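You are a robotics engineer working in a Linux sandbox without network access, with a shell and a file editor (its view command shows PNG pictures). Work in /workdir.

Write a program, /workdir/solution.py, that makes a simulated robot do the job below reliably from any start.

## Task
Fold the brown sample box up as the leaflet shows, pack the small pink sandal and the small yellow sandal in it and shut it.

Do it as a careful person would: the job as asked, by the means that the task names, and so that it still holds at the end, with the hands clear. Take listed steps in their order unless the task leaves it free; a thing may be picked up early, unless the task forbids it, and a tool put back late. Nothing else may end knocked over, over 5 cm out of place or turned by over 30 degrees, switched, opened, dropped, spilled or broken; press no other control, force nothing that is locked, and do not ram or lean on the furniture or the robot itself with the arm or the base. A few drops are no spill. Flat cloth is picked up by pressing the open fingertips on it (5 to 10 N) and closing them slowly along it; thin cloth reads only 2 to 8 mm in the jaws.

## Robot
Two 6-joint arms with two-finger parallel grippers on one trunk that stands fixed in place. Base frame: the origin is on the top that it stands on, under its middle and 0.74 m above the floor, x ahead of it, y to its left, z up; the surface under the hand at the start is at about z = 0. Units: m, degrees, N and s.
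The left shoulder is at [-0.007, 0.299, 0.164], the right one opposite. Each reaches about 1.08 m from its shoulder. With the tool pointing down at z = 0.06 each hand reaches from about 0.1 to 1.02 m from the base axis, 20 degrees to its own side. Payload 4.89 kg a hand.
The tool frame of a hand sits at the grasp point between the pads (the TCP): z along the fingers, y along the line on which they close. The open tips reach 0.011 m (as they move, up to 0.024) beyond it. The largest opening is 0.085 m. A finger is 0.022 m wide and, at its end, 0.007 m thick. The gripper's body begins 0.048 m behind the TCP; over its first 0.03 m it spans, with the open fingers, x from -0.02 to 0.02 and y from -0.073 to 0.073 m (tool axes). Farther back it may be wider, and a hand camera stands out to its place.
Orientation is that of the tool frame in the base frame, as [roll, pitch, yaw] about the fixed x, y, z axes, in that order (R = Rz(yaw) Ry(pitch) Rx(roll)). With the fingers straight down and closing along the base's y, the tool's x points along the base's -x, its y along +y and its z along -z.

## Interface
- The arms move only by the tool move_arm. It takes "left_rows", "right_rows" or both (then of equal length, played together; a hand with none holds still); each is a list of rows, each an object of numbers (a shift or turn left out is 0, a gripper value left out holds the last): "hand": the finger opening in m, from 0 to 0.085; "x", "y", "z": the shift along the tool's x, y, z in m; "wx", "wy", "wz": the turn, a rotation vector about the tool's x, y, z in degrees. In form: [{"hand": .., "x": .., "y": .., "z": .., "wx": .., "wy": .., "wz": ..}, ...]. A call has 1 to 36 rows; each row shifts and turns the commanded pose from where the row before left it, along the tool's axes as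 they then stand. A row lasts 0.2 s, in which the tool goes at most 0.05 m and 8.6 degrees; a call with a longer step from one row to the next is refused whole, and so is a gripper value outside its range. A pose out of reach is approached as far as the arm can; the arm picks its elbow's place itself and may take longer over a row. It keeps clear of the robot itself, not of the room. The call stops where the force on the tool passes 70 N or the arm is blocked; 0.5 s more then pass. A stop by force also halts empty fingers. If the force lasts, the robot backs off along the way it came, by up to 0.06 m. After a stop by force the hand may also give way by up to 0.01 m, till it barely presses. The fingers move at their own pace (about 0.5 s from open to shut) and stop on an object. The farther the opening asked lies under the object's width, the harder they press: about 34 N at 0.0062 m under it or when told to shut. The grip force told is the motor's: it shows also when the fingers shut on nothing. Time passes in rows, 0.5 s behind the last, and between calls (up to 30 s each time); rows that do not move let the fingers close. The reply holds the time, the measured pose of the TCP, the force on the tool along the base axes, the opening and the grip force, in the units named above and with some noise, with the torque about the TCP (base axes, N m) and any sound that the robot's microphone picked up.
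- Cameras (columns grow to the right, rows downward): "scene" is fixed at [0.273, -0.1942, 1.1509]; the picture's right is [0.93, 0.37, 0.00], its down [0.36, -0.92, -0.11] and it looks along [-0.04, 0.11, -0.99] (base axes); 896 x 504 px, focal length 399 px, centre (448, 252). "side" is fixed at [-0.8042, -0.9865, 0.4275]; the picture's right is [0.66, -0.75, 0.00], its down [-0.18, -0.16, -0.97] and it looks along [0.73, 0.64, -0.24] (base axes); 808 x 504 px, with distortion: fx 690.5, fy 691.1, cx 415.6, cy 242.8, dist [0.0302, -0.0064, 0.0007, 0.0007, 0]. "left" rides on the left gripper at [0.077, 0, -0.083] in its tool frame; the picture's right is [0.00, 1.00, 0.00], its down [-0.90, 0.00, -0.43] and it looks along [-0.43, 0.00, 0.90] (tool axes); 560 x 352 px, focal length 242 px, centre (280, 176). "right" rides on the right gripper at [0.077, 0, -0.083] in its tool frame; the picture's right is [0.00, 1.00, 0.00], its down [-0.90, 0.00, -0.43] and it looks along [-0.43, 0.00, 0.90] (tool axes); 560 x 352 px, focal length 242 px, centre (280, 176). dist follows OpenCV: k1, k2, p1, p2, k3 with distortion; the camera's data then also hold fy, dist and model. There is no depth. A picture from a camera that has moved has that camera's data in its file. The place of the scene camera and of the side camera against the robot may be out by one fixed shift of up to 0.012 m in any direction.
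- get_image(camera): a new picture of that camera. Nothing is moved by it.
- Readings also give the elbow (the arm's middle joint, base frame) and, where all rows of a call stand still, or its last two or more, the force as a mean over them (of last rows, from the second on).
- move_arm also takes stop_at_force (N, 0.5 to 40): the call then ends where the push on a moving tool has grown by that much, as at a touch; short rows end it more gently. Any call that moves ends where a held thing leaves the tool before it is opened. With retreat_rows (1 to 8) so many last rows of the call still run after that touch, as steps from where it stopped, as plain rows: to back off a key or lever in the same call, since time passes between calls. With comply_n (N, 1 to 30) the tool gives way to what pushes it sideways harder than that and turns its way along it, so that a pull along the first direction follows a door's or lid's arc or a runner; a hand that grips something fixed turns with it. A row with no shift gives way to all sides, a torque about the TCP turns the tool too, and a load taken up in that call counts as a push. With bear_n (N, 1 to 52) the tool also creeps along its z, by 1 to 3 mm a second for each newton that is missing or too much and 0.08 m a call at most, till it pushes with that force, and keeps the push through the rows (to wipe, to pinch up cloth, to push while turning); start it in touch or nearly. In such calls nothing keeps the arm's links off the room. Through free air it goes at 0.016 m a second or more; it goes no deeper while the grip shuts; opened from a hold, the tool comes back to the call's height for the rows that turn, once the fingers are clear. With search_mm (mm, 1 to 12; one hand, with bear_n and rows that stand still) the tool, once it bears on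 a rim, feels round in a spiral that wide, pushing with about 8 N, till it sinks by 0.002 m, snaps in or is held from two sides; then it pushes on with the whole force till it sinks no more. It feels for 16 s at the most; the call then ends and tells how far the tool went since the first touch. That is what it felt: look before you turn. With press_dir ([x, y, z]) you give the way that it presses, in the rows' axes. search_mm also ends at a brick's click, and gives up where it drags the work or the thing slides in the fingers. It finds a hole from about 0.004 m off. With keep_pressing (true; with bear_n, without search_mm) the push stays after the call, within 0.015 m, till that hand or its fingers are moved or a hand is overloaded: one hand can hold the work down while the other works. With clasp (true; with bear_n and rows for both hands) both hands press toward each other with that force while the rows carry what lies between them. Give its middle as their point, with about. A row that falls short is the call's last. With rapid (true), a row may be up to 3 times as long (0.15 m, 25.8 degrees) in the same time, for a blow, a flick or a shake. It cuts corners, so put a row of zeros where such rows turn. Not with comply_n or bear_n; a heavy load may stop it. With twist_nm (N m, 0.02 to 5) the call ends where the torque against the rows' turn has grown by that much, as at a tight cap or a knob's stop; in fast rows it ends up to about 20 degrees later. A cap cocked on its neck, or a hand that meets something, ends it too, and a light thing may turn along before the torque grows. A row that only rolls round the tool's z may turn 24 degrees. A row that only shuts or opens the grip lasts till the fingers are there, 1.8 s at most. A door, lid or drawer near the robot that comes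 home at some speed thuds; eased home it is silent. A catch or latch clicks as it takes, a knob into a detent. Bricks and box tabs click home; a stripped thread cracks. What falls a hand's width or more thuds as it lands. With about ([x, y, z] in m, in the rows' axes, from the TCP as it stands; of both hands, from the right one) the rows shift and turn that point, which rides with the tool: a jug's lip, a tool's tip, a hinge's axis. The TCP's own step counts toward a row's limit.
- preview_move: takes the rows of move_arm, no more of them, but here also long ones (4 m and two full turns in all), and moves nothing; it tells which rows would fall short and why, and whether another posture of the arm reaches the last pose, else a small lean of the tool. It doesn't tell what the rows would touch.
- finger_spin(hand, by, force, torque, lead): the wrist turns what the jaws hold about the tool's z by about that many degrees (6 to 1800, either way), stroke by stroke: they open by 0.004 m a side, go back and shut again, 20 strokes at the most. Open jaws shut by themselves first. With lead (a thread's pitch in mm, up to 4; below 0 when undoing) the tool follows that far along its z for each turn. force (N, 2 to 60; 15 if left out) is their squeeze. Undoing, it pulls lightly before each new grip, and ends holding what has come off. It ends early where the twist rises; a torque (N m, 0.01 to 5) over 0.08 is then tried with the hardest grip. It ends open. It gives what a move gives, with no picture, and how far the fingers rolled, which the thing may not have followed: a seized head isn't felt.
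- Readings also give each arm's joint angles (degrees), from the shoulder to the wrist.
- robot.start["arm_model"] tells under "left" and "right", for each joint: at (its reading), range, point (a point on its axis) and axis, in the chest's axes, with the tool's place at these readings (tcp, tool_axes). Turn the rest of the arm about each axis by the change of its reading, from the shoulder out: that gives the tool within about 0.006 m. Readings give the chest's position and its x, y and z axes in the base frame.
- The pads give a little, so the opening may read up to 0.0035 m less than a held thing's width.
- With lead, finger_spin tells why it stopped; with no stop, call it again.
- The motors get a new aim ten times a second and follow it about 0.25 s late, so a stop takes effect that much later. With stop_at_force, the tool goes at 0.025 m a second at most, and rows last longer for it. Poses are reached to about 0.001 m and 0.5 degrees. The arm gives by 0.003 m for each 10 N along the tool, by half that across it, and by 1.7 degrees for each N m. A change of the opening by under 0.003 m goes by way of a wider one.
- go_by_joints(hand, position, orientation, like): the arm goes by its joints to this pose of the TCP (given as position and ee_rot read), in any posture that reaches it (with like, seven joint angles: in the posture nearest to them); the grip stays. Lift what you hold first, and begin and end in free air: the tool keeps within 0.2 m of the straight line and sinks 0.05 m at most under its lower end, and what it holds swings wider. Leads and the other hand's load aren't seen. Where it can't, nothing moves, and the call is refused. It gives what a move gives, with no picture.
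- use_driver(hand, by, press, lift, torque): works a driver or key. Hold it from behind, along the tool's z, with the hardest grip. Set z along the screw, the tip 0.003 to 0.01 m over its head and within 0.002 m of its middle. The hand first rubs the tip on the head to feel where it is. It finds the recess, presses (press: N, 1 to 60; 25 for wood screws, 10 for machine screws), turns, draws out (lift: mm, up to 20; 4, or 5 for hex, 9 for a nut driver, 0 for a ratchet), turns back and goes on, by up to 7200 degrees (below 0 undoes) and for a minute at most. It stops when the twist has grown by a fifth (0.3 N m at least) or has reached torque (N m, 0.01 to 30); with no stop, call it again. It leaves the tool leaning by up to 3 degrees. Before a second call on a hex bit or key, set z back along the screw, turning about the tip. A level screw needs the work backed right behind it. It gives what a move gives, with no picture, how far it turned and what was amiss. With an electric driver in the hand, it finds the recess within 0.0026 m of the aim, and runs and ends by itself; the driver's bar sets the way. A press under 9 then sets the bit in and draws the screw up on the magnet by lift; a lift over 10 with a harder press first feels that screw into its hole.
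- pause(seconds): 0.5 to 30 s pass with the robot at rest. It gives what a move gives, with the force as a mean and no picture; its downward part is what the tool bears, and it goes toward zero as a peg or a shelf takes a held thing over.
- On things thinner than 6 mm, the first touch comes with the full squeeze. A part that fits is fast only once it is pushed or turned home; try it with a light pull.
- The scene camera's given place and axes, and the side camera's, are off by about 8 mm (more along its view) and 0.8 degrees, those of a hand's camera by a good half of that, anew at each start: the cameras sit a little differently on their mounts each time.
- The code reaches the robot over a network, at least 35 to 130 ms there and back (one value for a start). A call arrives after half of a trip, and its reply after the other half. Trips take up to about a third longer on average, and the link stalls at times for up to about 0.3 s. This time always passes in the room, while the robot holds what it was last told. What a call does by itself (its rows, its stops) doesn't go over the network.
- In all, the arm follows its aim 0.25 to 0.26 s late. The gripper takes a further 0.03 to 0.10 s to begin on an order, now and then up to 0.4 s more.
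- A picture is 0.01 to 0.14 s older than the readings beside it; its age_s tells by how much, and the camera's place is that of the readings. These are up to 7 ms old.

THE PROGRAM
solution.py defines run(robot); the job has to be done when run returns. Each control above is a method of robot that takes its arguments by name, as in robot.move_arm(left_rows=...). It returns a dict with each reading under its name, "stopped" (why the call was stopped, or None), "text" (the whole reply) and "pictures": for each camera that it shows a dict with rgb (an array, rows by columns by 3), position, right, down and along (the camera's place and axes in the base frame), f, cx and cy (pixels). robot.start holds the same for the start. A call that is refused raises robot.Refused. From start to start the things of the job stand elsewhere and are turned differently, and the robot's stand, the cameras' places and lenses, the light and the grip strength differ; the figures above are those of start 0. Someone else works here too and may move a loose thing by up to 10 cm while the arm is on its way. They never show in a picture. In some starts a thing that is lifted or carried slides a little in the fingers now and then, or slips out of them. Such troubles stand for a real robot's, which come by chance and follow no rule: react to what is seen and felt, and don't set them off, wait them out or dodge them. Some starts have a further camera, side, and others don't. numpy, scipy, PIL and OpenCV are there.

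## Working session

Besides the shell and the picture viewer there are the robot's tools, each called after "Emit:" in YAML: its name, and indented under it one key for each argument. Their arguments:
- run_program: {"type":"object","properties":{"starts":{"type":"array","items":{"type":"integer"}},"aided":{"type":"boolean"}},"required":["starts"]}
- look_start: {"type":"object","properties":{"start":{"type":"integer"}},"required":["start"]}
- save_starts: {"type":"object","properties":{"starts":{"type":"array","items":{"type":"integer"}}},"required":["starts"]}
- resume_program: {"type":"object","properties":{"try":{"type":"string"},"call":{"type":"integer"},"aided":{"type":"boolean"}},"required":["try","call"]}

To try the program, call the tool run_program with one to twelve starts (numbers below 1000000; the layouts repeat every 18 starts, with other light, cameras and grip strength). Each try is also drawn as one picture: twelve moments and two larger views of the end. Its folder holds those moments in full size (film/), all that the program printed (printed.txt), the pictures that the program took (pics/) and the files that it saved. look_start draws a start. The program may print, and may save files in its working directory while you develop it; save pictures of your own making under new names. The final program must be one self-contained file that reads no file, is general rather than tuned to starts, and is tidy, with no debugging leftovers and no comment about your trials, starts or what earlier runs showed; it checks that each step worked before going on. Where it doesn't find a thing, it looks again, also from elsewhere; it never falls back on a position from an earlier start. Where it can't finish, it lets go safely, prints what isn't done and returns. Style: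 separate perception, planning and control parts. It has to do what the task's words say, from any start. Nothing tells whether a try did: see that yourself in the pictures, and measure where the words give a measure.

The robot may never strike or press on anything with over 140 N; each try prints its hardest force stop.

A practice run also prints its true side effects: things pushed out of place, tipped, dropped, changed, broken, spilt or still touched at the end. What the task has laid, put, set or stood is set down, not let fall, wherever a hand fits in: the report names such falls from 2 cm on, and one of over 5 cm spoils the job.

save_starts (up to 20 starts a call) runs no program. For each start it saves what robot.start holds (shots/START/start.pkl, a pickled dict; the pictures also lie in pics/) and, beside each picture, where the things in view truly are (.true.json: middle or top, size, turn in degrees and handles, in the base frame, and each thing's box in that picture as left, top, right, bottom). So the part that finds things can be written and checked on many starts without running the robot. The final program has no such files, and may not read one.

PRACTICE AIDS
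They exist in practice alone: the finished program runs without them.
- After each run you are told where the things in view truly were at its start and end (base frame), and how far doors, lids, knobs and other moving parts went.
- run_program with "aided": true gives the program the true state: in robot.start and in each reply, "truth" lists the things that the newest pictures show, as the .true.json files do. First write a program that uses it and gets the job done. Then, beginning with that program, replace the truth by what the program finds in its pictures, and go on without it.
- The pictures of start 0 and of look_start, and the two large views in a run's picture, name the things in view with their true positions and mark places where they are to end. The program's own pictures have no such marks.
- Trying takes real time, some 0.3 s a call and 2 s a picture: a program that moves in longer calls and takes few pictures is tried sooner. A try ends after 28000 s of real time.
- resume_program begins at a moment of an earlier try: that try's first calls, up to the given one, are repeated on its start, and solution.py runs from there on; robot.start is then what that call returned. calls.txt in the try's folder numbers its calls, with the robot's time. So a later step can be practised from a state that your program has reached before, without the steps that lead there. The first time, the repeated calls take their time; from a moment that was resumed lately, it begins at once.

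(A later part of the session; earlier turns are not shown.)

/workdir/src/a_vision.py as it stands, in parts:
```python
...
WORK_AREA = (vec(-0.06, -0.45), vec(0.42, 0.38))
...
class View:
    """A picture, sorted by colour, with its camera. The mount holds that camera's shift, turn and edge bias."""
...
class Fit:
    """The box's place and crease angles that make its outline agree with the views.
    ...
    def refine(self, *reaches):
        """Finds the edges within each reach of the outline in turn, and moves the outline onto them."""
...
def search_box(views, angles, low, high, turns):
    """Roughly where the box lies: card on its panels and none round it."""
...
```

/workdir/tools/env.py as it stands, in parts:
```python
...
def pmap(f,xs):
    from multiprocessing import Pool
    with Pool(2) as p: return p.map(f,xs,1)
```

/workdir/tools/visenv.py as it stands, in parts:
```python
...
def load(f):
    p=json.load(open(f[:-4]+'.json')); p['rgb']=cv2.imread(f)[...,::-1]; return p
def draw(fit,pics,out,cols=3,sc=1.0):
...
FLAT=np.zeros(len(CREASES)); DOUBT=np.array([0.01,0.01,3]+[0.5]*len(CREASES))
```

```bash
cd /workdir; cat src/i_ctrl.py src/j_job.py src/z_dev.py
```

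```text
# ----------------------------------------------------------------------------------------------
# Control: the arms
# ----------------------------------------------------------------------------------------------

REST = {"left": (vec(0.3, 0.3, 0.3), pointing_down(180), 0.0),
        "right": (vec(-0.235, -0.625, 0.35), pointing_down(35), 0.0)}


class Arms:
    """Moves the hands along tool poses (position, axes, opening) and keeps track of their aims."""

    def __init__(self, robot, room):
        self.robot, self.room, self.reading = robot, room, robot.start
        self.aim = {hand: (*self.pose(hand), min(0.085, max(0.0, self.width(hand)))) for hand in HANDS}
        self.ceiling = 0.075

    def pose(self, hand):
        return (vec(*self.reading[hand + "_position"]),
                Rotation.from_euler("xyz", self.reading[hand + "_ee_rot"], degrees=True).as_matrix())

    def force(self, hand):
        return vec(*self.reading[hand + "_contact_force"])

    def width(self, hand):
        return self.reading[hand + "_gripper_width"]

    def astray(self, hand, way):
        slack = 0.006 + 0.0005 * np.linalg.norm(self.force(hand)) + 0.02 * way
        return np.linalg.norm(self.pose(hand)[0] - self.aim[hand][0]) > slack

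    def posture(self, hand):
        return Postures.along(hand, [self.aim[hand]])

    @staticmethod
    def between(start, path, step, swing):
        """The path cut into rows."""
        rows = []
        for pose in path:
            twist = Rotation.from_matrix(start[1].T @ pose[1]).as_rotvec()
            count = max(1, math.ceil(np.linalg.norm(pose[0] - start[0]) / step - 1e-9),
                        math.ceil(math.degrees(np.linalg.norm(twist)) / swing - 1e-9))
            rows += [(start[0] + (pose[0] - start[0]) * i / count,
                      start[1] @ Rotation.from_rotvec(twist * i / count).as_matrix(), pose[2])
                     for i in range(1, count + 1)]
            start = pose
        return rows

    def send(self, hand, poses, **options):
        rows, (position, axes, opening) = [], self.aim[hand]
        for pose in poses:
            change = (*(axes.T @ (pose[0] - position)), *Rotation.from_matrix(axes.T @ pose[1]).as_rotvec(degrees=True))
            rows.append(dict(zip(("x", "y", "z", "wx", "wy", "wz"), map(float, change))))
            if abs(pose[2] - opening) > 1e-6:
                rows[-1]["hand"] = float(pose[2])
            position, axes, opening = pose
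        self.reading = self.robot.move_arm(**{hand + "_rows": rows}, **options)
        way = np.linalg.norm(poses[-1][0] - self.aim[hand][0])
        self.aim[hand] = poses[-1]
        stopped = self.reading["stopped"]
        done = len(poses)
        if stopped:
            row = re.search(r"row (\d+)", stopped)
            done = min(done, int(row.group(1))) if row else done
        if stopped or self.astray(hand, way):
            self.aim[hand] = (*self.pose(hand), poses[done - 1][2])
            stopped = stopped or "fell short"
        return stopped, done

    def move(self, hand, *path, step=0.04, swing=7.5, settle=0, **options):
        """Follows the path; returns why it ended early, or None. A card's edge that leaves the pads is no stop."""
        rows = self.between(self.aim[hand], path, step, swing)
        rows += [rows[-1]] * settle
        for _ in range(len(rows) // 36 + 12):
            stopped, done = self.send(hand, rows[:36], **options)
            if stopped and "held thing" not in stopped:
                return stopped
            rows = self.between(self.aim[hand], rows[done - 1:], step, swing) if stopped else rows[done:]
            if not rows:
                return None
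        return "stopped again and again"

    def must(self, hand, *path, **options):
        stopped = self.move(hand, *path, **options)
        if stopped:
            raise Failed(f"the {hand} hand was stopped ({stopped})")

    def push(self, hand, direction, force, shifts):
        """Pushes that way with a steady force while the hand makes the shifts; returns why it was stopped, or None."""
        position, axes, opening = self.aim[hand]
        self.send(hand, [(position + shift, axes, opening) for shift in shifts],
                  bear_n=force, press_dir=[float(part) for part in direction @ axes])
        self.aim[hand] = (*self.pose(hand), opening)
        return self.reading["stopped"]

    def settle(self, hand, pose):
        """Goes to a pose in free air and takes the place it reads there as its aim."""
        self.must(hand, pose, settle=2)
        self.aim[hand] = (*self.pose(hand), pose[2])

    def grip(self, hand, opening, settle=2):
        self.move(hand, (*self.aim[hand][:2], opening), settle=settle)
        return self.width(hand)

    def plan_travel(self, hand, pose, other):
        opening = max(pose[2], self.aim[hand][2])
        ends = Postures.along(hand, [(*end[:2], opening) for end in (self.aim[hand], pose)])
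        lowest = min(self.ceiling, ends.lowest(HAND_LINK).min())

        def margin(q):
            postures = Postures(hand, q, opening)
            return np.min([self.room.margin(postures, True), postures.margin_to(other),
                           postures.lowest(HAND_LINK) - lowest], 0)

        if not ends.reached.all() or ends.margin_to(other)[0, 1] < -0.006:
            return None
        corners = free_path(*ends.q[0], margin)
        if corners is None:
            return None
        path, last = [], self.aim[hand]
        joints = np.array([a + (b - a) * share for a, b in zip(corners, corners[1:])
                           for share in steps(0, 1, 1 / max(1.0, np.abs(b - a).max()))])
        dense = [(position, axes, pose[2]) for position, axes in zip(*forward_kinematics(hand, joints)[:2])]
        for here, ahead in zip(dense, dense[1:]):
            if (np.linalg.norm(ahead[0] - last[0]) > 0.047
                    or np.trace(last[1].T @ ahead[1]) < 1 + 2 * cosd(8.2)):
                path.append(here)
                last = here
        return path + [pose]

    def travel(self, hand, pose):
        """Goes through free air to the pose."""
        for _ in range(3):
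            path = self.plan_travel(hand, pose, self.posture(OTHER[hand]))
            if path is None:
                raise Failed(f"no free path for the {hand} hand")
            stopped = self.move(hand, *path, step=0.048, swing=8.3)
            self.aim[hand] = (*self.pose(hand), pose[2])
            if not stopped:
                return
            log("travel stopped", stopped, self.pose(hand)[0], pose[0])
        raise Failed(f"the {hand} hand was stopped ({stopped})")

    def rest(self, hand):
        if np.linalg.norm(self.aim[hand][0] - REST[hand][0]) > 0.03:
            self.travel(hand, REST[hand])



# ----------------------------------------------------------------------------------------------
# Control: the job
# ----------------------------------------------------------------------------------------------

SIDE_PLACE, FRONT_PLACE = Box(0.2, -0.135, 28), Box(0.165, -0.15, -10)


class Job:
    def __init__(self, robot):
        self.robot, self.room = robot, Room()
        self.arms = Arms(robot, self.room)
        self.box, self.folded = None, set()

    def note(self, *parts):
        self.folded.update(parts)
        self.room.walls = standing_parts(self.box, self.folded)
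        self.room.lid = lid_sweep(self.box, *AJAR) if "back" in self.folded else None

    @staticmethod
    def need(scored, what):
        if scored[1] is None:
            raise Failed(f"no room to {what}")
        return scored[1]

    def press(self, hand, pose, force):
        arms = self.arms
        arms.travel(hand, backed(pose, 0.08))
        arms.must(hand, raised(pose, 0.004))
        self.bear_down(hand, pose, force)

    def bear_down(self, hand, pose, force):
        arms = self.arms
        depth = force / 4500
        for _ in range(4):
            arms.must(hand, raised(pose, -depth), step=0.005)
            if arms.force(hand)[2] > force - 4:
                return
            depth += (force - arms.force(hand)[2]) / 2800
        raise Failed("the card isn't felt under the fingertips")

    def unpin(self, hand, pose):
        self.arms.must(hand, raised(pose, 0.002), raised(pose, 0.012), backed(raised(pose, 0.012), 0.068))

    def take_places(self, hand, start, hold, force):
        """One hand pins the card and the other comes to its start; the right arm has to go first."""
        arms = self.arms
        right = start if hand == "right" else backed(hold, 0.08)
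        if arms.plan_travel("right", right, arms.posture("left")) is None:
            arms.rest("left")
        if hand == "right":
            arms.travel(hand, start)
            self.press("left", hold, force)
        else:
            self.press("right", hold, force)
            arms.travel(hand, start)

    def prise_edge(self, hand, stroke):
        """Pushes on a flat panel's edge and takes it along upward, so that it stays ajar."""
        arms, out = self.arms, stroke.crease.out
        radius, depth = stroke.crease.reach + 0.006, 0.0025
        arms.settle(hand, stroke.start)
        for _ in range(3):
            if arms.move(hand, stroke.at(radius + FINGER, -depth, RAKE), step=0.004):
                return
            if arms.force(hand)[2] > 5:
                break
            depth += (8 - arms.force(hand)[2]) / 3500
        ground = arms.pose(hand)[0][2]
        show(self, hand, self.box, "ground")
        radius -= 0.008
        for _ in range(6):
            if arms.move(hand, stroke.at(radius + FINGER, -depth, RAKE), step=0.004) or arms.pose(hand)[0][2] > ground + 0.0018:
                show(self, hand, self.box, "over")
                return
            felt = arms.force(hand) @ out
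            show(self, hand, self.box, "push")
            if felt > 10:
                break
            radius -= min(0.0035, (13 - felt) / 2000)
        arms.move(hand, *stroke.prise(radius, depth))
        show(self, hand, self.box, "prised")

    def raise_panel(self, hand, hold, stroke):
        """Prises a flat panel ajar, then takes it with the fingers' backs till it stands."""
        arms, holder = self.arms, OTHER[hand]
        self.take_places(hand, raised(stroke.start, 0.085), hold, 40)
        ajar = False
        for _ in range(8):
            if not ajar:
                self.prise_edge(hand, stroke)
            arms.must(hand, raised(stroke.start, max(arms.aim[hand][0][2] - stroke.start[0][2], 0.0)), stroke.start, step=0.02)
            show(self, hand, self.box, "ajar")
            arms.move(hand, stroke.pose(15), *stroke.arc(15, 85, 7))
            show(self, hand, self.box, "85")
            ajar = arms.force(hand)[2] > 8
            if not ajar and arms.force(hand) @ stroke.crease.out > 1.8:
                return
            if arms.force(holder)[2] < 25:
                self.bear_down(holder, hold, 40)
            if not ajar:
                arms.must(hand, raised(stroke.start, 0.04))
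        raise Failed("the fingertips don't catch the panel's edge")

    def fold_over(self, part, options, last):
        """Folds a flat panel far enough over that it springs back to where it belongs."""
        arms = self.arms
        hand, hold, stroke = self.need(plan_pair(self.room, options), f"fold the {part}")
        self.raise_panel(hand, hold, stroke)
        arms.must(hand, *stroke.arc(85, last - 25, 7), *stroke.arc(last - 25, last, 4), settle=3)
        show(self, hand, self.box, "deep")
        arms.must(hand, *stroke.arc(last, 50, 12), raised(stroke.pose(50), 0.07))
        self.unpin(OTHER[hand], hold)
        self.note(part)
        show(self, hand, self.box, "free")

    def fold_side(self, side):
        self.fold_over(("side", side), side_strokes(self.box, side, SIDE_FOLD), SIDE_FOLD)

    def fold_wing(self, side):
        self.fold_over(("wing", side), wing_strokes(self.box, side, WING_FOLD), WING_FOLD)

    def fold_flap(self):
        self.fold_over("flap", flap_strokes(self.box, FLAP_FOLD), FLAP_FOLD)

    def plan_lid(self, options, last, what):
        self.room.lid = lid_sweep(self.box, 0, last)
        scored = plan_pair(self.room, options)
        self.note()
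        return self.need(scored, what)

    def lift_lid(self):
        arms = self.arms
        hand, hold, path = self.plan_lid(lid_lifts(self.box), 90, "raise the back wall")
        start = opened(path[0], 0.04)
        self.take_places(hand, backed(start, 0.06), hold, 35)
        show(self, OTHER[hand], self.box, "hold")
        arms.must(hand, start)
        arms.grip(hand, 0.0, 3)
        show(self, hand, self.box, "grip")
        for i in range(1, len(path), 4):
            arms.must(hand, *path[i:i + 4])
            show(self, hand, self.box, "up")
        self.robot.pause(seconds=5)
        arms.must(hand, *path[-2:5:-1])
        clear = opened(path[6], 0.04)
        arms.must(hand, clear, clear, clear, backed(clear, 0.06))
        self.unpin(OTHER[hand], hold)
        self.note("back")
        show(self, hand, self.box, "free")

    def shut_lid(self):
        arms, box = self.arms, self.box
        hand, hold, (path, along) = self.plan_lid(lid_pushes(box), 180 - TUCK_GAP, "shut the lid")
        holder, axes = OTHER[hand], path[-1][1]
        self.take_places(hand, backed(path[0], 0.1), hold, 25)
        show(self, holder, self.box, "hold")
        arms.must(hand, path[0])
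        for i in range(1, len(path) - 7, 4):
            arms.must(hand, *path[i:min(i + 4, len(path) - 7)])
            show(self, hand, self.box, "push")
        arms.must(hand, *path[-7:-3], step=0.01)
        show(self, hand, self.box, "open")
        arms.must(hand, *path[-3:], step=0.01)
        show(self, hand, self.box, "straddle")
        self.unpin(holder, hold)
        self.room.lid = lid_sweep(box, 175 - TUCK_GAP, 180 - TUCK_GAP)
        over, start, middle, end = self.need(plan_alone(self.room, flap_shoves(box, along), arms.aim, (holder,)), "tuck the flap in")[1]
        arms.travel(holder, over)
        self.room.lid = None
        arms.must(holder, start)
        show(self, holder, self.box, "before")
        for pose in arms.between(start, [middle, end], 0.02, 11):
            arms.must(holder, pose, step=0.007)
            show(self, holder, self.box, "shove")
        for gap in (17, 11):
            arms.must(hand, straddle(box, along, axes, gap), step=0.004)
            show(self, hand, self.box, "in")
        arms.must(holder, raised(start, 0.003), over)
        show(self, hand, self.box, "alone")
        for gap in (5, 0, -3):
            arms.must(hand, straddle(box, along, axes, gap), step=0.004)
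            show(self, hand, self.box, "home")
        position, _, opening = arms.aim[hand]
        clear = (position - 0.006 * box.v + 0.004 * UP, axes, opening)
        arms.must(hand, clear, raised(clear, 0.1))
        show(self, hand, self.box, "free")
        self.robot.pause(seconds=10)
        show(self, hand, self.box, "later")

    def fold_ear(self, side, end, first=-39, mode=0):
        arms = self.arms
        hand, hold, path = self.need(plan_pair(self.room, ear_twists(self.box, side, end, first)), "fold an ear")
        start = opened(path[0], 0.035)
        self.take_places(hand, backed(start, 0.06), hold, 30)
        show(self, OTHER[hand], self.box, "hold")
        arms.must(hand, start)
        arms.grip(hand, 0.0, 3)
        show(self, hand, self.box, "grip")
        arms.must(hand, *path[1:], swing=8.4)
        show(self, hand, self.box, "twisted")
        if mode == 1:
            arms.must(hand, path[-1], settle=25)
        if mode == 2:
            arms.must(hand, *path[-2:-5:-1], *path[-3:], swing=8.4)
        arms.must(hand, *path[-2:-5:-1], swing=8.4)
        clear = opened(path[-4], 0.035)
        arms.must(hand, clear, clear, clear, backed(clear, 0.06))
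        self.unpin(OTHER[hand], hold)
        self.note(("ear", side, end))
        show(self, hand, self.box, "free")

    def fold_front(self):
        arms = self.arms
        hand, hold, (stroke, rise, roll) = self.need(plan_pair(self.room, front_rolls(self.box)), "fold the front wall")
        self.raise_panel(hand, hold, stroke)
        show(self, OTHER[hand], self.box, "hold")
        show(self, hand, self.box, "95")
        arms.must(hand, *rise, step=0.012)
        show(self, hand, self.box, "rise")
        arms.must(hand, *roll, step=0.006)
        show(self, hand, self.box, "roll")
        arms.grip(hand, 0.004, 3)
        show(self, hand, self.box, "squeeze")
        holder = OTHER[hand]
        self.unpin(holder, hold)
        scored = plan_alone(self.room, rim_presses(self.box), arms.aim, (holder,))
        log(scored[0])
        over, rim = self.need(scored, "press the tabs home")[1]
        arms.travel(holder, over)
        for depth in (0.003, 0.0, -0.004, -0.008, -0.012, -0.016):
            arms.must(holder, raised(rim, depth), step=0.006)
            show(self, holder, self.box, "rim")
        arms.must(holder, over)
        show(self, hand, self.box, "off")
        arms.grip(hand, 0.03, 3)
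        show(self, hand, self.box, "open")
        arms.move(hand, raised(arms.aim[hand], 0.07))
        self.note("front")

    def alone(self, options, what):
        hand, path = self.need(plan_alone(self.room, options, REST), what)
        self.arms.rest(OTHER[hand])
        self.arms.travel(hand, path[0])
        return hand, path

    def carry(self, goal, sides):
        arms = self.arms
        hand, path = self.alone(carry_paths(self.box, goal, sides), "move the box")
        arms.must(hand, path[1])
        arms.must(hand, path[2], path[3], step=0.008, settle=2)
        show(self, hand, self.box, "shut")
        arms.must(hand, *path[4:], settle=1)
        show(self, hand, goal, "there")
        position, axes, _ = arms.aim[hand]
        out = unit((position - goal.origin) @ goal.u * goal.u)
        clear = (position + 0.016 * out, axes, 0.07)
        arms.must(hand, (position, axes, 0.035), (position, axes, 0.035), clear, clear, backed(clear, 0.07))
        self.box = goal
        self.note()
        show(self, hand, goal, "free")

    def move_sandal(self, sandal, goals, height=0.0):
        arms = self.arms
        hand, (over, pick, above, place) = self.alone(sandal_moves(sandal, goals, height), "move a sandal")
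        arms.must(hand, pick)
        width = arms.grip(hand, 0.02, 3)
        show(self, hand, self.box, "gripped")
        arms.must(hand, (*over[:2], 0.02))
        arms.travel(hand, (*above[:2], 0.02))
        arms.must(hand, raised((*place[:2], 0.02), 0.001), settle=1)
        show(self, hand, self.box, "down")
        arms.grip(hand, width + 0.012)
        arms.must(hand, raised(arms.aim[hand], 0.11))

import time, pickle, json
QUIET=False
_AIM=open('aims.txt','w')
np.set_printoptions(suppress=True,linewidth=200)
_LOG=open('log.txt','w')
def log(*a): print(*a,file=_LOG,flush=True)
class Spy:
    """Wraps the robot: counts calls, logs notes, keeps the truth."""
    def __init__(s,robot):
        s.job=None; s.r=robot; s.start=robot.start; s.n=0; s.T={}; s.take(robot.start); s.Refused=robot.Refused; s.t=0
    def mark(s):
        if s.job: print(json.dumps([s.n,{h:[v[0].tolist(),v[1].tolist(),v[2]] for h,v in s.job.arms.aim.items()}]),file=_AIM,flush=True)
    def take(s,rep):
        if 'truth' in rep: s.T={t['name'].replace('brown sample box','').strip() or 'box':t for t in rep['truth']}
        s.t=rep.get('time',0)
    def __getattr__(s,k):
        def f(**kw):
            s.mark()
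            rep=getattr(s.r,k)(**kw)
            if k!='preview_move': s.n+=1
            s.take(rep)
            if k=='move_arm':
                nt=[l[:170] for l in rep['text'].split('\n') if l and not re.match(r'(time|left_|right_|chest|left joints|right joints)',l) and 'stops so far' not in l]
                if nt and not QUIET: log('  NOTE #%d'%s.n,nt,[(rep[h+'_position'],rep[h+'_contact_force'],rep[h+'_moment']) for h in HANDS if h+'_rows' in kw])
            return rep
        return f
def angles(spy):
    sh=lambda k:''.join(w[0] for w in k.split()) if ' ' in k else k
    return ' '.join('%s=%.0f'%(sh(k),v['now']) for k,v in sorted(spy.T.items()) if 'now' in v and abs(v['now'])>0.7)
def true_box(spy):
    T=spy.T; b=T['box']; az=b['yaw']+180; est=[]
    for k,t in T.items():
        if k in('left side','right side','front wall','back wall'):
            a=azimuth(t['axis']); est.append(wrap((a-az)*4)/4)
    B=Box(*b['centre'][:2],az); d=[]
    for k,t in T.items():
        if k in('lid flap','inner wall','lid') and 'pivot' in t and t['pivot'][2]<0.006:
            l=B.local(t['pivot']); d.append((l[1],l[0]))
    if d:
        d=np.array(d); az-=math.degrees((d[:,0]*d[:,1]).sum()/(d[:,0]**2).sum())
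    return Box(*b['centre'][:2],az)
def show(job,hand,B,tag=''):
    a=job.arms; M=np.column_stack([B.u,B.v,UP]); spy=job.robot; x=spy.T.get('box')
    log(tag,'#%d'%spy.n,hand[0],'aim',(B.local(a.aim[hand][0])*1000).round(0),'err',((a.pose(hand)[0]-a.aim[hand][0])@M*1000).round(1),'F',(a.force(hand)@M).round(1),'w',round(a.width(hand)*1000,1),
        'box',x and (B.local(x['centre'])*1000).round(0),x and round(wrap(x['yaw']+180-B.angle)),x and x['tilt'] or '',angles(spy))

def begin(robot):
    spy=Spy(robot); job=spy.job=Job(spy)
    if RESUME:
        spy.n=RESUME[0]
        if RESUME[1]: job.arms.aim={h:(np.array(v[0]),np.array(v[1]),v[2]) for h,v in RESUME[1].items()}
    def see(*parts): job.box=true_box(spy); job.note(*parts); log('SEE #%d'%spy.n,job.box.origin,round(job.box.angle,1),'t',spy.t,angles(spy)); spy.mark(); return job.box
    return spy,job,job.arms,see
def true_sandal(spy,c):
    t=spy.T['small %s sandal'%c]; return Sandal(*t['centre'][:2],t['yaw'])
ALL={('side',1),('side',-1)}|{('ear',s,e) for s in (1,-1) for e in (1,-1)}
```

```bash
cd /workdir; cat exp/y1.py; cat tools/env.py tools/visenv.py tools/v1.py; ls exp | tail -20; ls runs/063_start0 runs/063_start0/pics
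```

```text
def run(robot):
    spy,job,a,see=begin(robot); B=see(); views=[]; M=np.zeros((3,7))
    S={c:true_sandal(spy,c) for c in ('yellow','pink') if 'small %s sandal'%c in spy.T}
    def shot(n): spy.get_image(camera=n)
    for hand in ('right','left'):
        a.rest(OTHER[hand]); yaw=azimuth(a.aim[hand][1][:,0])
        for dist,turns in ((0.36,(0,45,-45,90,-90,135,-135,180)),(0.25,(180,135,-135,90,-90)),(0.3,(90,-90,60,-60,120,-120))):
            sc=plan_alone(job.room,viewpoints(B.at(0.02,0.02),dist,[yaw+t for t in turns]),a.aim,(hand,))
            p=sc[1][1][0]
            if dist==0.36: yaw=azimuth(p[1][:,0])
            a.travel(hand,p); a.must(hand,p,settle=1); shot(hand); log(hand,round(sc[0],3),p[0].round(3),round(azimuth(p[1][:,0])),p[1][:,2].round(2),spy.t,spy.n)
    for c,s in S.items():
        sc=plan_alone(job.room,viewpoints(s.middle,0.2,range(0,360,45),(0,20,35)),a.aim,('left',))
        if sc[1]: a.travel('left',sc[1][1][0]); a.must('left',sc[1][1][0],settle=1); shot('left'); t=true_sandal(spy,c); log(c,t.middle,t.angle,spy.n)
    shot('scene'); B=see()
    goal=min([Box(0.14,-0.215,-8),Box(0.135,-0.2,2),Box(0.135,-0.19,15),Box(0.14,-0.19,30),Box(0.14,-0.2,48)],key=lambda g:abs(wrap(g.angle-B.angle)))
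    hand,path=job.alone(drag_paths(B,goal),'drag')
    a.must(hand,raised(path[1],0.004)); job.bear_down(hand,path[1],30); dz=a.aim[hand][0][2]-path[1][0][2]; show(job,hand,B,'pressed')
    a.must(hand,*[raised(p,dz) for p in path[2:]],step=0.012,swing=4,settle=1); show(job,hand,goal,'there')
    a.must(hand,raised(path[-1],0.004),raised(path[-1],0.1)); show(job,hand,goal,'free'); shot(hand); see()
import glob,json,time
exec(''.join(open(f).read() for f in sorted(glob.glob('/workdir/src/[a-i]_*.py'))))
def start_truth(s):
    T={}
    for f in glob.glob(f'/workdir/shots/{s}/pics/*.true.json'):
        for o in json.load(open(f))['things']: T[o['name']]=o
    return T
def start_box(s):
    b=start_truth(s)['brown sample box']; return Box(*b['centre'][:2],b['yaw']+180)
def pmap(f,xs):
    from multiprocessing import Pool
    with Pool(2) as p: return p.map(f,xs,1)
import os; os.environ['OPENBLAS_NUM_THREADS']='1'
exec(open('/workdir/tools/env.py').read())
import pickle,sys
np.set_printoptions(suppress=True,linewidth=200,precision=2)
def load(f):
    p=json.load(open(f[:-4]+'.json')); p['rgb']=cv2.imread(f)[...,::-1]; return p
def draw(fit,pics,out,cols=3,sc=1.0):
    ims=[]
    for v,p in zip(fit.views,pics):
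        im=cv2.resize(np.ascontiguousarray(p['rgb'][...,::-1]),None,fx=2,fy=2,interpolation=cv2.INTER_CUBIC)
        pa,sp,px,n=outline(v,fit.frames(fit.state))
        if len(px):
            o=card_edges(v,px,n,3)
            for q,e in zip(px,o): cv2.circle(im,tuple(np.rint(q*2+0.5).astype(int)),1,(255,0,0) if np.isnan(e) else (255,255,255) if abs(e)<0.7 else (0,0,255),-1)
            if v.camera==0:
                c=np.clip(px.mean(0)*2-(560,352),0,(1792-1120,1008-704)).astype(int); im=im[c[1]:c[1]+704,c[0]:c[0]+1120]
        ims.append(cv2.resize(im[:704,:1120],None,fx=sc/2,fy=sc/2,interpolation=cv2.INTER_AREA))
    while len(ims)%cols: ims.append(0*ims[0])
    cv2.imwrite(out,np.vstack([np.hstack(ims[i:i+cols]) for i in range(0,len(ims),cols)]))
FLAT=np.zeros(len(CREASES)); DOUBT=np.array([0.01,0.01,3]+[0.5]*len(CREASES))
exec(open('/workdir/tools/visenv.py').read())
def job(s):
    t=time.time(); p=pickle.load(open(f'shots/{s}/start.pkl','rb'))['pictures']['scene']; M=np.zeros((3,7)); v=View('scene',p,M)
    x=search_box([v],FLAT,*WORK_AREA,range(0,360,4)); t1=time.time()
    f=Fit([v],[*x,*FLAT],DOUBT).refine(0.02,0.01,0.005); B=start_box(s)
    return s,(f.state[:2]-B.origin[:2])*1000,round(wrap(f.state[2]-B.angle),1),(f.state[:3]-x)*(1000,1000,1),f.agreed.sum(),f.denied.sum(),f.spread[:3]*(1000,1000,1),f.sound,round(t1-t,2),round(time.time()-t1,2)
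for r in pmap(job,range(18)): print(*r)
x11.py
x12.py
x13.py
x14.py
x15.py
x16.py
x17.py
x18.py
x19.py
x2.py
x20.py
x21.py
x3.py
x4.py
x5.py
x6.py
x7.py
x8.py
x9.py
y1.py
runs/063_start0:
aims.txt
calls.txt
film
film.png
log.txt
pics
printed.txt
solution.py

runs/063_start0/pics:
000_left.json
000_left.png
000_right.json
000_right.png
000_scene.json
000_scene.png
000_side.json
000_side.png
005_right.json
005_right.png
009_right.json
009_right.png
013_right.json
013_right.png
018_left.json
018_left.png
022_left.json
022_left.png
026_left.json
026_left.png
030_left.json
030_left.png
033_left.json
033_left.png
034_scene.json
034_scene.png
```

```bash
cd /workdir; for s in 0 6 13 3; do echo == $s; cat runs/063_start$s/log.txt | cut -c1-200; ls runs/063_start$s/pics/*.png | xargs -n1 basename | tr '\n' ' '; echo; done; cat tools/mont.py; python3 - <<'P'
import json
print(json.dumps(json.load(open('shots/0/pics/000_scene.true.json')))[:3000])
P
```

```text
== 0
SEE #0 [ 0.153 -0.208  0.   ] 2.0 t 0 
right 0.03 [ 0.17  -0.187  0.268] 180 [ 0.  0. -1.] 0 4
right 0.03 [ 0.151 -0.187  0.161] 0 [ 0.  0. -1.] 0 7
right 0.03 [ 0.172 -0.177  0.21 ] -90 [ 0.  0. -1.] 0 10
left 0.03 [ 0.17  -0.187  0.268] -180 [ 0.  0. -1.] 0 14
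left 0.03 [ 0.151 -0.187  0.161] 0 [ 0.  0. -1.] 0 17
left 0.03 [ 0.172 -0.177  0.21 ] -90 [ 0.  0. -1.] 0 20
yellow [0.193 0.066 0.   ] -149.0 23
pink [0.058 0.243 0.   ] 25.0 26
SEE #27 [ 0.153 -0.208  0.   ] 1.9 t 0 
  NOTE #28 ["left hand out of reach, approached as far as the arm can: row 4 (row 4: the arm would meet the robot's body; short by 0.014 m and 1.0 degrees)"] [([0.0366, 0.0627, 0.1357], [0.0, -0.1, 0.
travel stopped fell short [0.0366 0.0627 0.1357] [ 0.153      -0.208       0.09418156]
  NOTE #29 ["left hand out of reach, approached as far as the arm can: row 1 (row 1: the arm would meet the robot's body; short by 0.042 m and 2.0 degrees)"] [([0.0365, 0.0631, 0.1358], [0.9, 0.3, 0.3
travel stopped fell short [0.0365 0.0631 0.1358] [ 0.153      -0.208       0.09418156]
  NOTE #30 ["left hand out of reach, approached as far as the arm can: row 1 (row 1: the arm would meet the robot's body; short by 0.044 m and 2.0 degrees)"] [([0.0365, 0.0631, 0.1358], [-1.5, -0.8, -
travel stopped fell short [0.0365 0.0631 0.1358] [ 0.153      -0.208       0.09418156]
EXC Failed('the left hand was stopped (fell short)') [1481, 1473, 1369, 1119] raise Failed(f"the {hand} hand was stopped ({stopped})")
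000_left.png 000_right.png 000_scene.png 000_side.png 005_right.png 009_right.png 013_right.png 018_left.png 022_left.png 026_left.png 030_left.png 033_left.png 034_scene.png 
== 6
SEE #0 [ 0.142 -0.188  0.   ] 88.2 t 0 
right 0.03 [ 0.12  -0.167  0.268] -180 [ 0.  0. -1.] 0 4
right 0.03 [ 0.101 -0.167  0.161] 0 [ 0.  0. -1.] 0 7
right 0.03 [ 0.123 -0.157  0.21 ] -90 [ 0.  0. -1.] 0 10
left 0.03 [ 0.12  -0.167  0.268] -180 [ 0.  0. -1.] 0 14
left 0.03 [ 0.101 -0.167  0.161] 0 [ 0.  0. -1.] 0 17
left 0.03 [ 0.123 -0.157  0.21 ] -90 [ 0.  0. -1.] 0 20
yellow [0.262 0.076 0.   ] -1.0 23
pink [0.073 0.209 0.   ] -63.0 26
SEE #27 [ 0.142 -0.188  0.   ] 88.1 t 0 
pressed #31 l aim [0. 0. 3.] err [-4.2  1.8 10.5] F [ 9.7  2.5 28.5] w 85.9 box [-1. -0.  2.] 0  
  NOTE #32 ['stopped in row 12 (left hand): the force on the tool passed its limit at 70 N (the readings are from after the stop); the commanded pose is now the measured one'] [([0.1258, -0.216, 0.012
EXC Failed('the left hand was stopped (stopped in row 12 (left hand): the force on the tool passed its limit at 70 N (the readings are from after the stop); the commanded pose is now the measured one)
000_left.png 000_right.png 000_scene.png 000_side.png 005_right.png 009_right.png 012_right.png 017_left.png 021_left.png 025_left.png 029_left.png 032_left.png 033_scene.png 
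== 13
SEE #0 [ 0.231 -0.195  0.   ] 0.8 t 0 
right 0.03 [ 0.248 -0.175  0.268] -180 [ 0.  0. -1.] 0 4
right 0.03 [ 0.229 -0.175  0.161] 0 [ 0.  0. -1.] 0 7
right 0.03 [ 0.251 -0.164  0.21 ] -90 [ 0.  0. -1.] 0 10
left 0.03 [ 0.248 -0.175  0.268] -180 [ 0.  0. -1.] 0 14
left 0.03 [ 0.229 -0.175  0.161] 0 [ 0.  0. -1.] 0 17
left 0.03 [ 0.251 -0.164  0.21 ] -90 [ 0.  0. -1.] 0 20
yellow [0.133 0.05  0.   ] 0.0 23
pink [0.104 0.17  0.   ] -73.0 26
SEE #27 [ 0.231 -0.195  0.   ] 0.8 t 0 
pressed #32 l aim [ 0.  0. -1.] err [-0.5 -2.5 13.7] F [-6.9  8.1 30.5] w 85.9 box [-0. -1.  2.] 0  fw=1 lfe=2
there #33 l aim [ 0.  0. -1.] err [ 2.  -3.7  7.7] F [ 7.1  2.2 15.7] w 88.0 box [16. -4.  2.] 2  
free #34 l aim [  0.   0. 114.] err [-0.3 -2.3  0.6] F [0.4 0.2 0.8] w 85.3 box [15. -4.  2.] 2  
SEE #35 [ 0.15  -0.203  0.   ] 3.9 t 0 
000_left.png 000_right.png 000_scene.png 000_side.png 005_right.png 009_right.png 012_right.png 018_left.png 022_left.png 026_left.png 030_left.png 033_left.png 034_scene.png 043_left.png 
== 3
SEE #0 [ 0.137 -0.218  0.   ] -21.0 t 0 
right 0.03 [ 0.16  -0.206  0.268] 180 [ 0.  0. -1.] 0 4
right 0.03 [ 0.141 -0.206  0.161] 0 [ 0.  0. -1.] 0 7
right 0.03 [ 0.163 -0.196  0.21 ] -90 [ 0.  0. -1.] 0 10
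left 0.03 [ 0.16  -0.206  0.268] 180 [ 0.  0. -1.] 0 14
left 0.03 [ 0.141 -0.206  0.161] 0 [ 0.  0. -1.] 0 17
left 0.03 [ 0.163 -0.196  0.21 ] -90 [ 0.  0. -1.] 0 20
yellow [0.138 0.055 0.   ] -23.0 23
pink [0.102 0.17  0.   ] -8.0 26
SEE #27 [ 0.137 -0.218  0.   ] -21.0 t 0 
pressed #31 l aim [0. 0. 1.] err [ 0.8 -2.  12.3] F [-2.8  9.9 26.7] w 85.7 box [ 0. -1.  2.] 0  
there #32 l aim [0. 0. 1.] err [ 0.1 -2.5  9.6] F [-1.5  8.4 20.9] w 87.8 box [-0. -6.  2.] -8  
  NOTE #33 ['stopped in row 3 (left hand): the held thing left the tool; the commanded pose is now the measured one'] [([0.1395, -0.2201, 0.0285], [0.5, -0.5, -0.2], [-0.06, -0.02, -0.01])]
free #34 l aim [  0.   0. 114.] err [2.3 3.5 1.4] F [0.2 0.2 0.5] w 85.1 box [-0. -6.  2.] -8  
SEE #35 [ 0.139 -0.221  0.   ] -16.5 t 0 
000_left.png 000_right.png 000_scene.png 000_side.png 005_right.png 009_right.png 013_right.png 019_left.png 023_left.png 027_left.png 031_left.png 034_left.png 035_scene.png 045_left.png 
import sys,cv2,numpy as np
# mont.py out cols scale files...   (file suffix :r rotates by 180)
out,cols,sc=sys.argv[1],int(sys.argv[2]),float(sys.argv[3])
ims=[]
for f in sys.argv[4:]:
    r=f.endswith(':r'); f=f[:-2] if r else f
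    im=cv2.imread(f)
    if r: im=im[::-1,::-1].copy()
    im=cv2.resize(im,None,fx=sc,fy=sc,interpolation=cv2.INTER_CUBIC if sc>1 else cv2.INTER_AREA)
    cv2.putText(im,f.split('/')[-1][:-4],(5,18),0,0.6,(0,0,255),2)
    ims.append(im)
H=max(i.shape[0] for i in ims);W=max(i.shape[1] for i in ims)
ims=[cv2.copyMakeBorder(i,0,H-i.shape[0],0,W-i.shape[1],0) for i in ims]
while len(ims)%cols: ims.append(np.zeros_like(ims[0]))
cv2.imwrite(out,np.vstack([np.hstack(ims[i:i+cols]) for i in range(0,len(ims),cols)]),[cv2.IMWRITE_JPEG_QUALITY,90])
{"time_s": 0.0, "things": [{"name": "brown sample box", "centre": [0.153, -0.208, 0.002], "size": [0.203, 0.173, 0.003], "yaw": -178.0, "tilt": 0, "foot_top_z": [0.0, 0.003], "box": [376, 246, 456, 325]}, {"name": "small pink sandal", "centre": [0.058, 0.243, 0.015], "size": [0.136, 0.053, 0.03], "yaw": 25.0, "tilt": 0, "foot_top_z": [0.0, 0.03], "box": [416, 124, 461, 142]}, {"name": "brown sample box inside", "top": [0.153, -0.21, 0.003], "size": [0.176, 0.136], "yaw": -178.0}, {"name": "small yellow sandal", "centre": [0.193, 0.066, 0.015], "size": [0.136, 0.053, 0.03], "yaw": -149.0, "tilt": 0, "foot_top_z": [0.0, 0.03], "box": [436, 193, 482, 214]}, {"name": "box leaflet", "centre": [0.609, -0.33, 0.133], "size": [0.42, 0.193, 0.265], "yaw": -93.0, "tilt": 0, "foot_top_z": [0.0, 0.265], "box": [487, 301, 635, 504]}, {"name": "grey t-shirt", "centre": [0.43, -0.019, 0.047], "corners": [[0.31, -0.011, 0.013], [0.485, -0.132, 0.001], [0.541, 0.015, 0.002], [0.35, 0.108, 0.018]], "top_z": 0.145, "box": [487, 207, 570, 301]}, {"name": "folded teal t-shirt", "centre": [0.467, -0.724, 0.029], "size": [0.286, 0.372, 0.02], "yaw": -89.0, "tilt": 0, "foot_top_z": [0.02, 0.039], "box": [392, 437, 487, 504]}, {"name": "folded teal t-shirt", "centre":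 [0.484, -0.719, 0.009], "size": [0.286, 0.372, 0.02], "yaw": -91.0, "tilt": 0, "foot_top_z": [-0.004, 0.022], "box": [410, 431, 521, 478]}, {"name": "brown sample box left lid wing", "centre": [0.28, -0.434, 0.002], "handles": [[0.3, -0.448, 0.002]], "moves": "turns", "axis": [0.03, -1.0, 0.0], "pivot": [0.257, -0.432, 0.002], "now": 0.0, "shut_open": [90.0, 0.0], "box": [410, 346, 437, 398]}, {"name": "jewel stud", "centre": [0.438, 0.234, 0.022], "size": [0.02, 0.02, 0.016], "yaw": 0.0, "tilt": 0, "foot_top_z": [0.014, 0.03], "box": [554, 175, 561, 182]}, {"name": "brown sample box left back ear", "centre": [0.287, -0.317, 0.002], "handles": [[0.277, -0.34, 0.002]], "moves": "turns", "axis": [-1.0, -0.03, 0.0], "pivot": [0.287, -0.287, 0.002], "now": 0.0, "shut_open": [90.0, 0.0], "box": [431, 325, 455, 349]}, {"name": "low glitter strap", "centre": [0.524, 0.302, 0.025], "size": [0.018, 0.062, 0.038], "yaw": 0.0, "tilt": 0, "foot_top_z": [0.006, 0.044], "box": [586, 156, 600, 178]}, {"name": "tall silver strap", "centre": [0.47, 0.302, 0.034], "size": [0.024, 0.07, 0.055], "yaw": 0.0, "tilt": 0, "foot_top_z": [0.006, 0.061], "box": [568, 147, 586, 173]}, {"name": "brown sample box left front ear", "centre": [0.28, -0.092, 0.002], "handles": [[0.268, -0.069, 0.002]], "moves": "turns", "axis": [1.0, 0.03, 0.0], "pivot": [0.282, -0.121, 0.002], "now": -0.0, "shut_open": [90.0, 0.0], "box": [456, 250, 478, 275]}]}
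```

```bash
cd /workdir; python3 tools/mont.py v/a.png 3 1.0 runs/063_start0/pics/0{05,09,13}_right.png runs/063_start0/pics/0{18,22,26,30,33}_left.png
```

```text
(no output)
```

View /workdir/v/a.png

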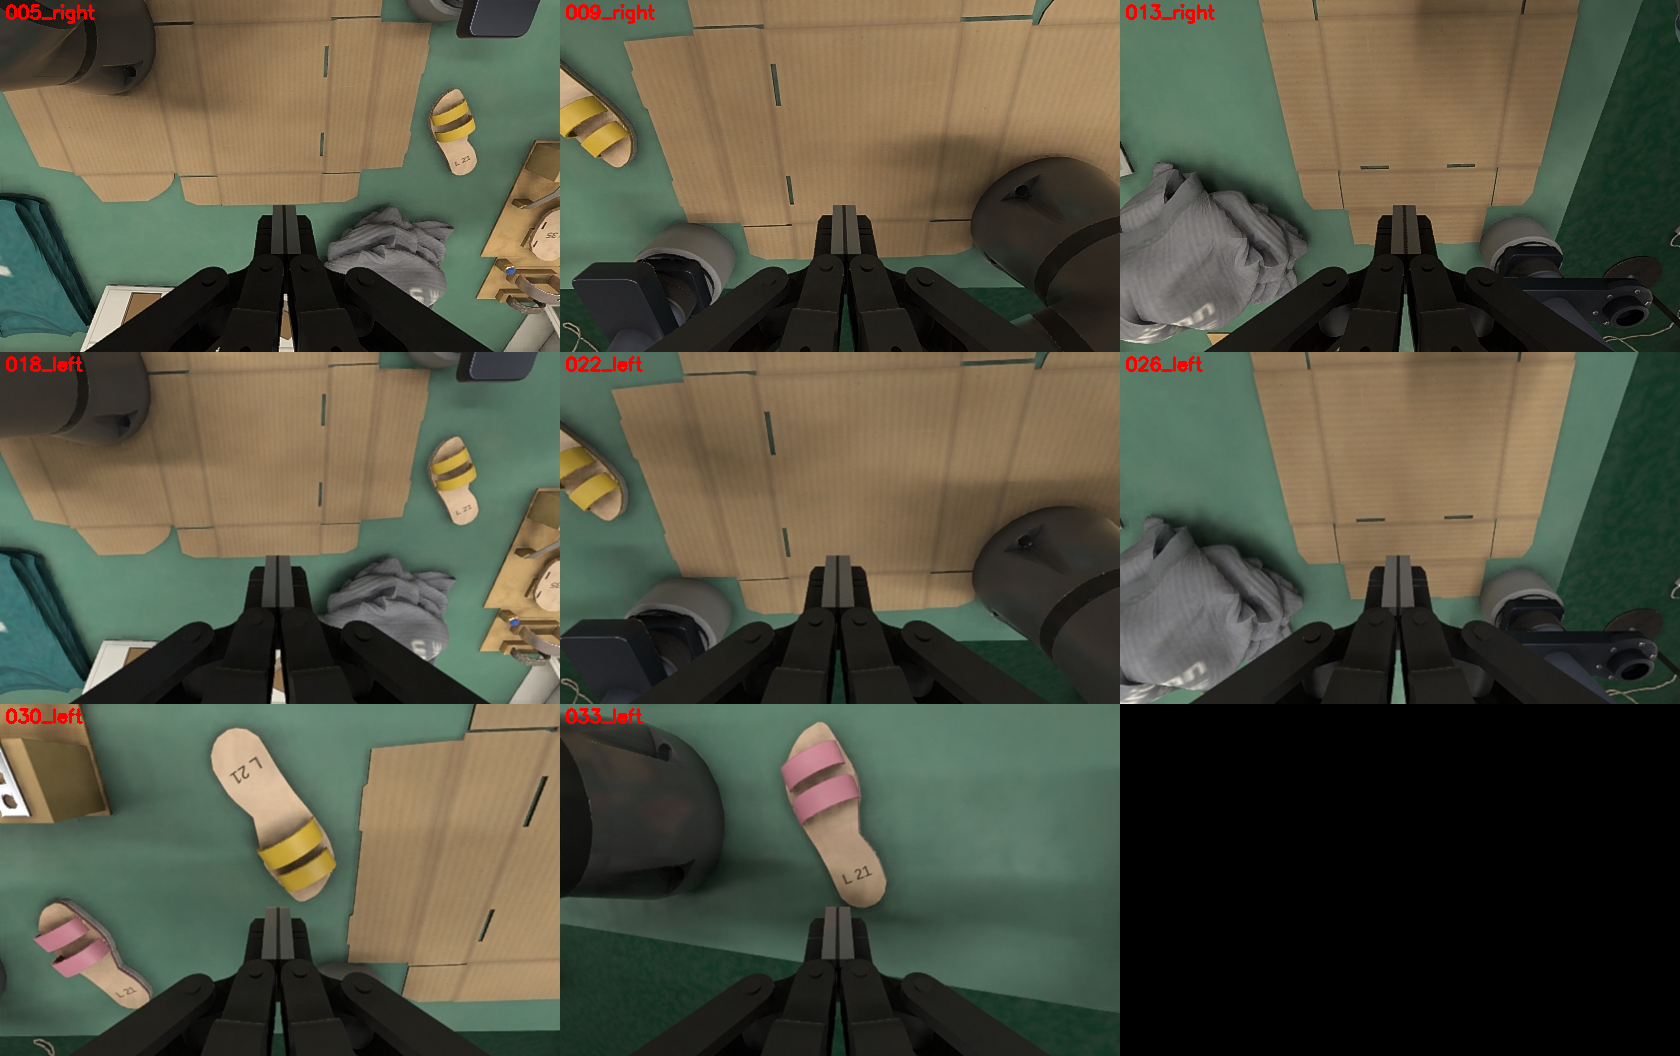

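```bash
cd /workdir; cat > tools/v2.py <<'P'
exec(open('/workdir/tools/visenv.py').read())
TR={0:(0.153,-0.208,2.0),6:(0.142,-0.188,88.2),13:(0.231,-0.195,0.8),3:(0.137,-0.218,-21.0)}
def job(s):
    fs=sorted(glob.glob(f'runs/063_start{s}/pics/*.png')); fs=[f for f in fs if 'side' not in f]
    sc=[f for f in fs if 'scene' in f][:1]; hs=[f for f in fs if 'scene' not in f and '000_' not in f][:6]
    M=np.zeros((3,7)); pics=[load(f) for f in sc+hs]; vs=[View(f.split('_')[-1][:-4],p,M) for f,p in zip(sc+hs,pics)]
    t=time.time(); x=search_box(vs[1:],FLAT,*WORK_AREA,range(0,360,4)); t1=time.time()
    f=Fit(vs[1:],[*x,*FLAT],DOUBT,True).refine(0.02,0.01,0.005,0.003,0.003)
    out=[s,'err',(f.state[:3]-TR[s])*(1000,1000,1),'spread',f.spread[:3]*(1000,1000,1),f.agreed.sum(),f.denied.sum(),f.sound,round(t1-t,1),round(time.time()-t1,1),'\n',M*(1000,1000,1000,1,1,1,1),'\n',f.spread[f.size:].reshape(3,7)*(1000,1000,1000,1,1,1,1),'\n',f.state[3:f.size]]
    draw(f,pics[1:],f'v/c{s}.png',3,1.2)
    for v in vs[1:]:
        g=Fit([v],f.state[:f.size],DOUBT).refine(0.005,0.003); out+=['\n',(g.state[:3]-TR[s])*(1000,1000,1),g.spread[:3]*(1000,1000,1),g.agreed.sum(),g.denied.sum()]
    return out
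for r in pmap(job,TR): print(*r)
P
python3 tools/v2.py
```

```text
0 err [ 0.31 -0.53 -0.28] spread [0.27 0.36 0.36] 769.0 55.0 True 2.6 0.7 
 [[ 0.    0.    0.    0.    0.    0.    0.  ]
 [ 1.72  2.17  7.34  0.28  0.12  0.36  0.23]
 [-3.4  -1.04  1.82 -0.13  0.3  -0.08 -0.06]] 
 [[9.   9.   9.   0.9  0.9  0.9  0.3 ]
 [1.15 1.1  0.84 0.18 0.21 0.33 0.31]
 [1.17 1.12 0.86 0.19 0.21 0.33 0.32]] 
 [ 0.22  0.12  0.11  0.26  0.16 -0.01 -0.04  0.08 -0.06  0.02 -0.06  0.   -0.08 -0.03] 
 [ 0.13 -1.78 -0.19] [0.43 0.6  0.13] 157.0 6.0 
 [-0.12 -0.53 -0.39] [0.51 0.49 0.16] 96.0 34.0 
 [ 0.26 -0.66 -0.33] [0.31 0.75 0.18] 136.0 7.0 
 [ 0.74 -0.47 -0.2 ] [0.42 0.6  0.12] 147.0 1.0 
 [ 0.63 -0.41 -0.28] [0.57 0.54 0.18] 94.0 4.0 
 [ 0.27 -0.34 -0.2 ] [0.31 0.72 0.17] 138.0 0.0
6 err [-0.12 -0.02 -0.09] spread [0.4  0.3  0.36] 634.0 2.0 True 2.6 0.7 
 [[  0.     0.     0.     0.     0.     0.     0.  ]
 [  0.39   0.52 -11.7    0.1   -0.46  -0.08  -0.11]
 [  0.1    1.47  -0.91   0.04   0.49   0.08  -0.12]] 
 [[9.   9.   9.   0.9  0.9  0.9  0.3 ]
 [1.53 1.5  0.93 0.24 0.25 0.34 0.27]
 [1.48 1.32 0.86 0.22 0.24 0.34 0.27]] 
 [ 0.19  0.1   0.09  0.14  0.1   0.01 -0.11  0.   -0.04 -0.03 -0.2   0.02 -0.03 -0.01] 
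 [ 0.92 -0.44 -0.03] [0.54 0.37 0.17] 121.0 0.0 
 [-0.17 -0.17 -0.12] [0.79 0.31 0.16] 103.0 1.0 
 [ 0.25 -0.17 -0.08] [0.7  0.58 0.2 ] 95.0 0.0 
 [-0.12  0.3  -0.16] [0.53 0.37 0.15] 122.0 0.0 
 [0.25 0.25 0.04] [0.92 0.32 0.2 ] 101.0 0.0 
 [-0.59  0.57 -0.31] [0.66 0.58 0.19] 95.0 0.0
13 err [-0.18  1.15 -0.06] spread [0.29 0.41 0.35] 707.0 9.0 True 0.9 0.6 
 [[ 0.    0.    0.    0.    0.    0.    0.  ]
 [ 1.76  1.82 -8.23  0.1   0.02  0.16 -0.04]
 [-1.95  1.54 -2.77  0.23  0.24 -0.04  0.02]] 
 [[9.   9.   9.   0.9  0.9  0.9  0.3 ]
 [0.93 1.4  0.91 0.21 0.18 0.32 0.28]
 [0.93 1.36 0.84 0.2  0.18 0.32 0.28]] 
 [ 0.31  0.15  0.13 -0.1  -0.08  0.01 -0.09  0.04 -0.   -0.02 -0.24 -0.03 -0.1   0.02] 
 [-0.33  0.86 -0.04] [0.4 0.6 0.1] 148.0 0.0 
 [-0.68  1.28  0.01] [0.67 0.5  0.16] 90.0 6.0 
 [-0.41  1.73 -0.13] [0.34 1.19 0.25] 109.0 0.0 
 [-0.06  1.29 -0.05] [0.41 0.63 0.1 ] 153.0 0.0 
 [ 0.17 -0.64 -0.05] [0.7  0.5  0.17] 95.0 1.0 
 [-0.08  0.89 -0.13] [0.32 1.12 0.23] 111.0 0.0
3 err [  1.51  -0.4  360.27] spread [0.25 0.31 0.36] 770.0 19.0 True 1.2 0.7 
 [[ 0.    0.    0.    0.    0.    0.    0.  ]
 [ 3.19  1.75  4.46 -0.25  0.1  -0.13 -0.04]
 [ 0.76  4.47 -2.24  0.08  0.02  0.05  0.02]] 
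 [[9.   9.   9.   0.9  0.9  0.9  0.3 ]
 [1.41 1.12 0.78 0.19 0.23 0.33 0.29]
 [1.63 1.26 0.7  0.2  0.25 0.33 0.26]] 
 [ 0.23  0.13  0.12  0.17  0.12  0.   -0.08 -0.01 -0.08 -0.03 -0.03  0.05 -0.15 -0.05] 
 [  1.86  -0.7  360.24] [0.4  0.56 0.12] 141.0 7.0 
 [  1.73  -0.93 360.14] [0.35 0.62 0.14] 108.0 4.0 
 [  1.61  -1.58 360.4 ] [0.39 0.53 0.16] 148.0 0.0 
 [  1.14  -0.29 360.32] [0.42 0.55 0.13] 141.0 2.0 
 [  1.11   0.2  360.15] [0.43 0.48 0.13] 118.0 4.0 
 [  1.44  -0.18 360.34] [0.37 0.45 0.16] 143.0 0.0
```

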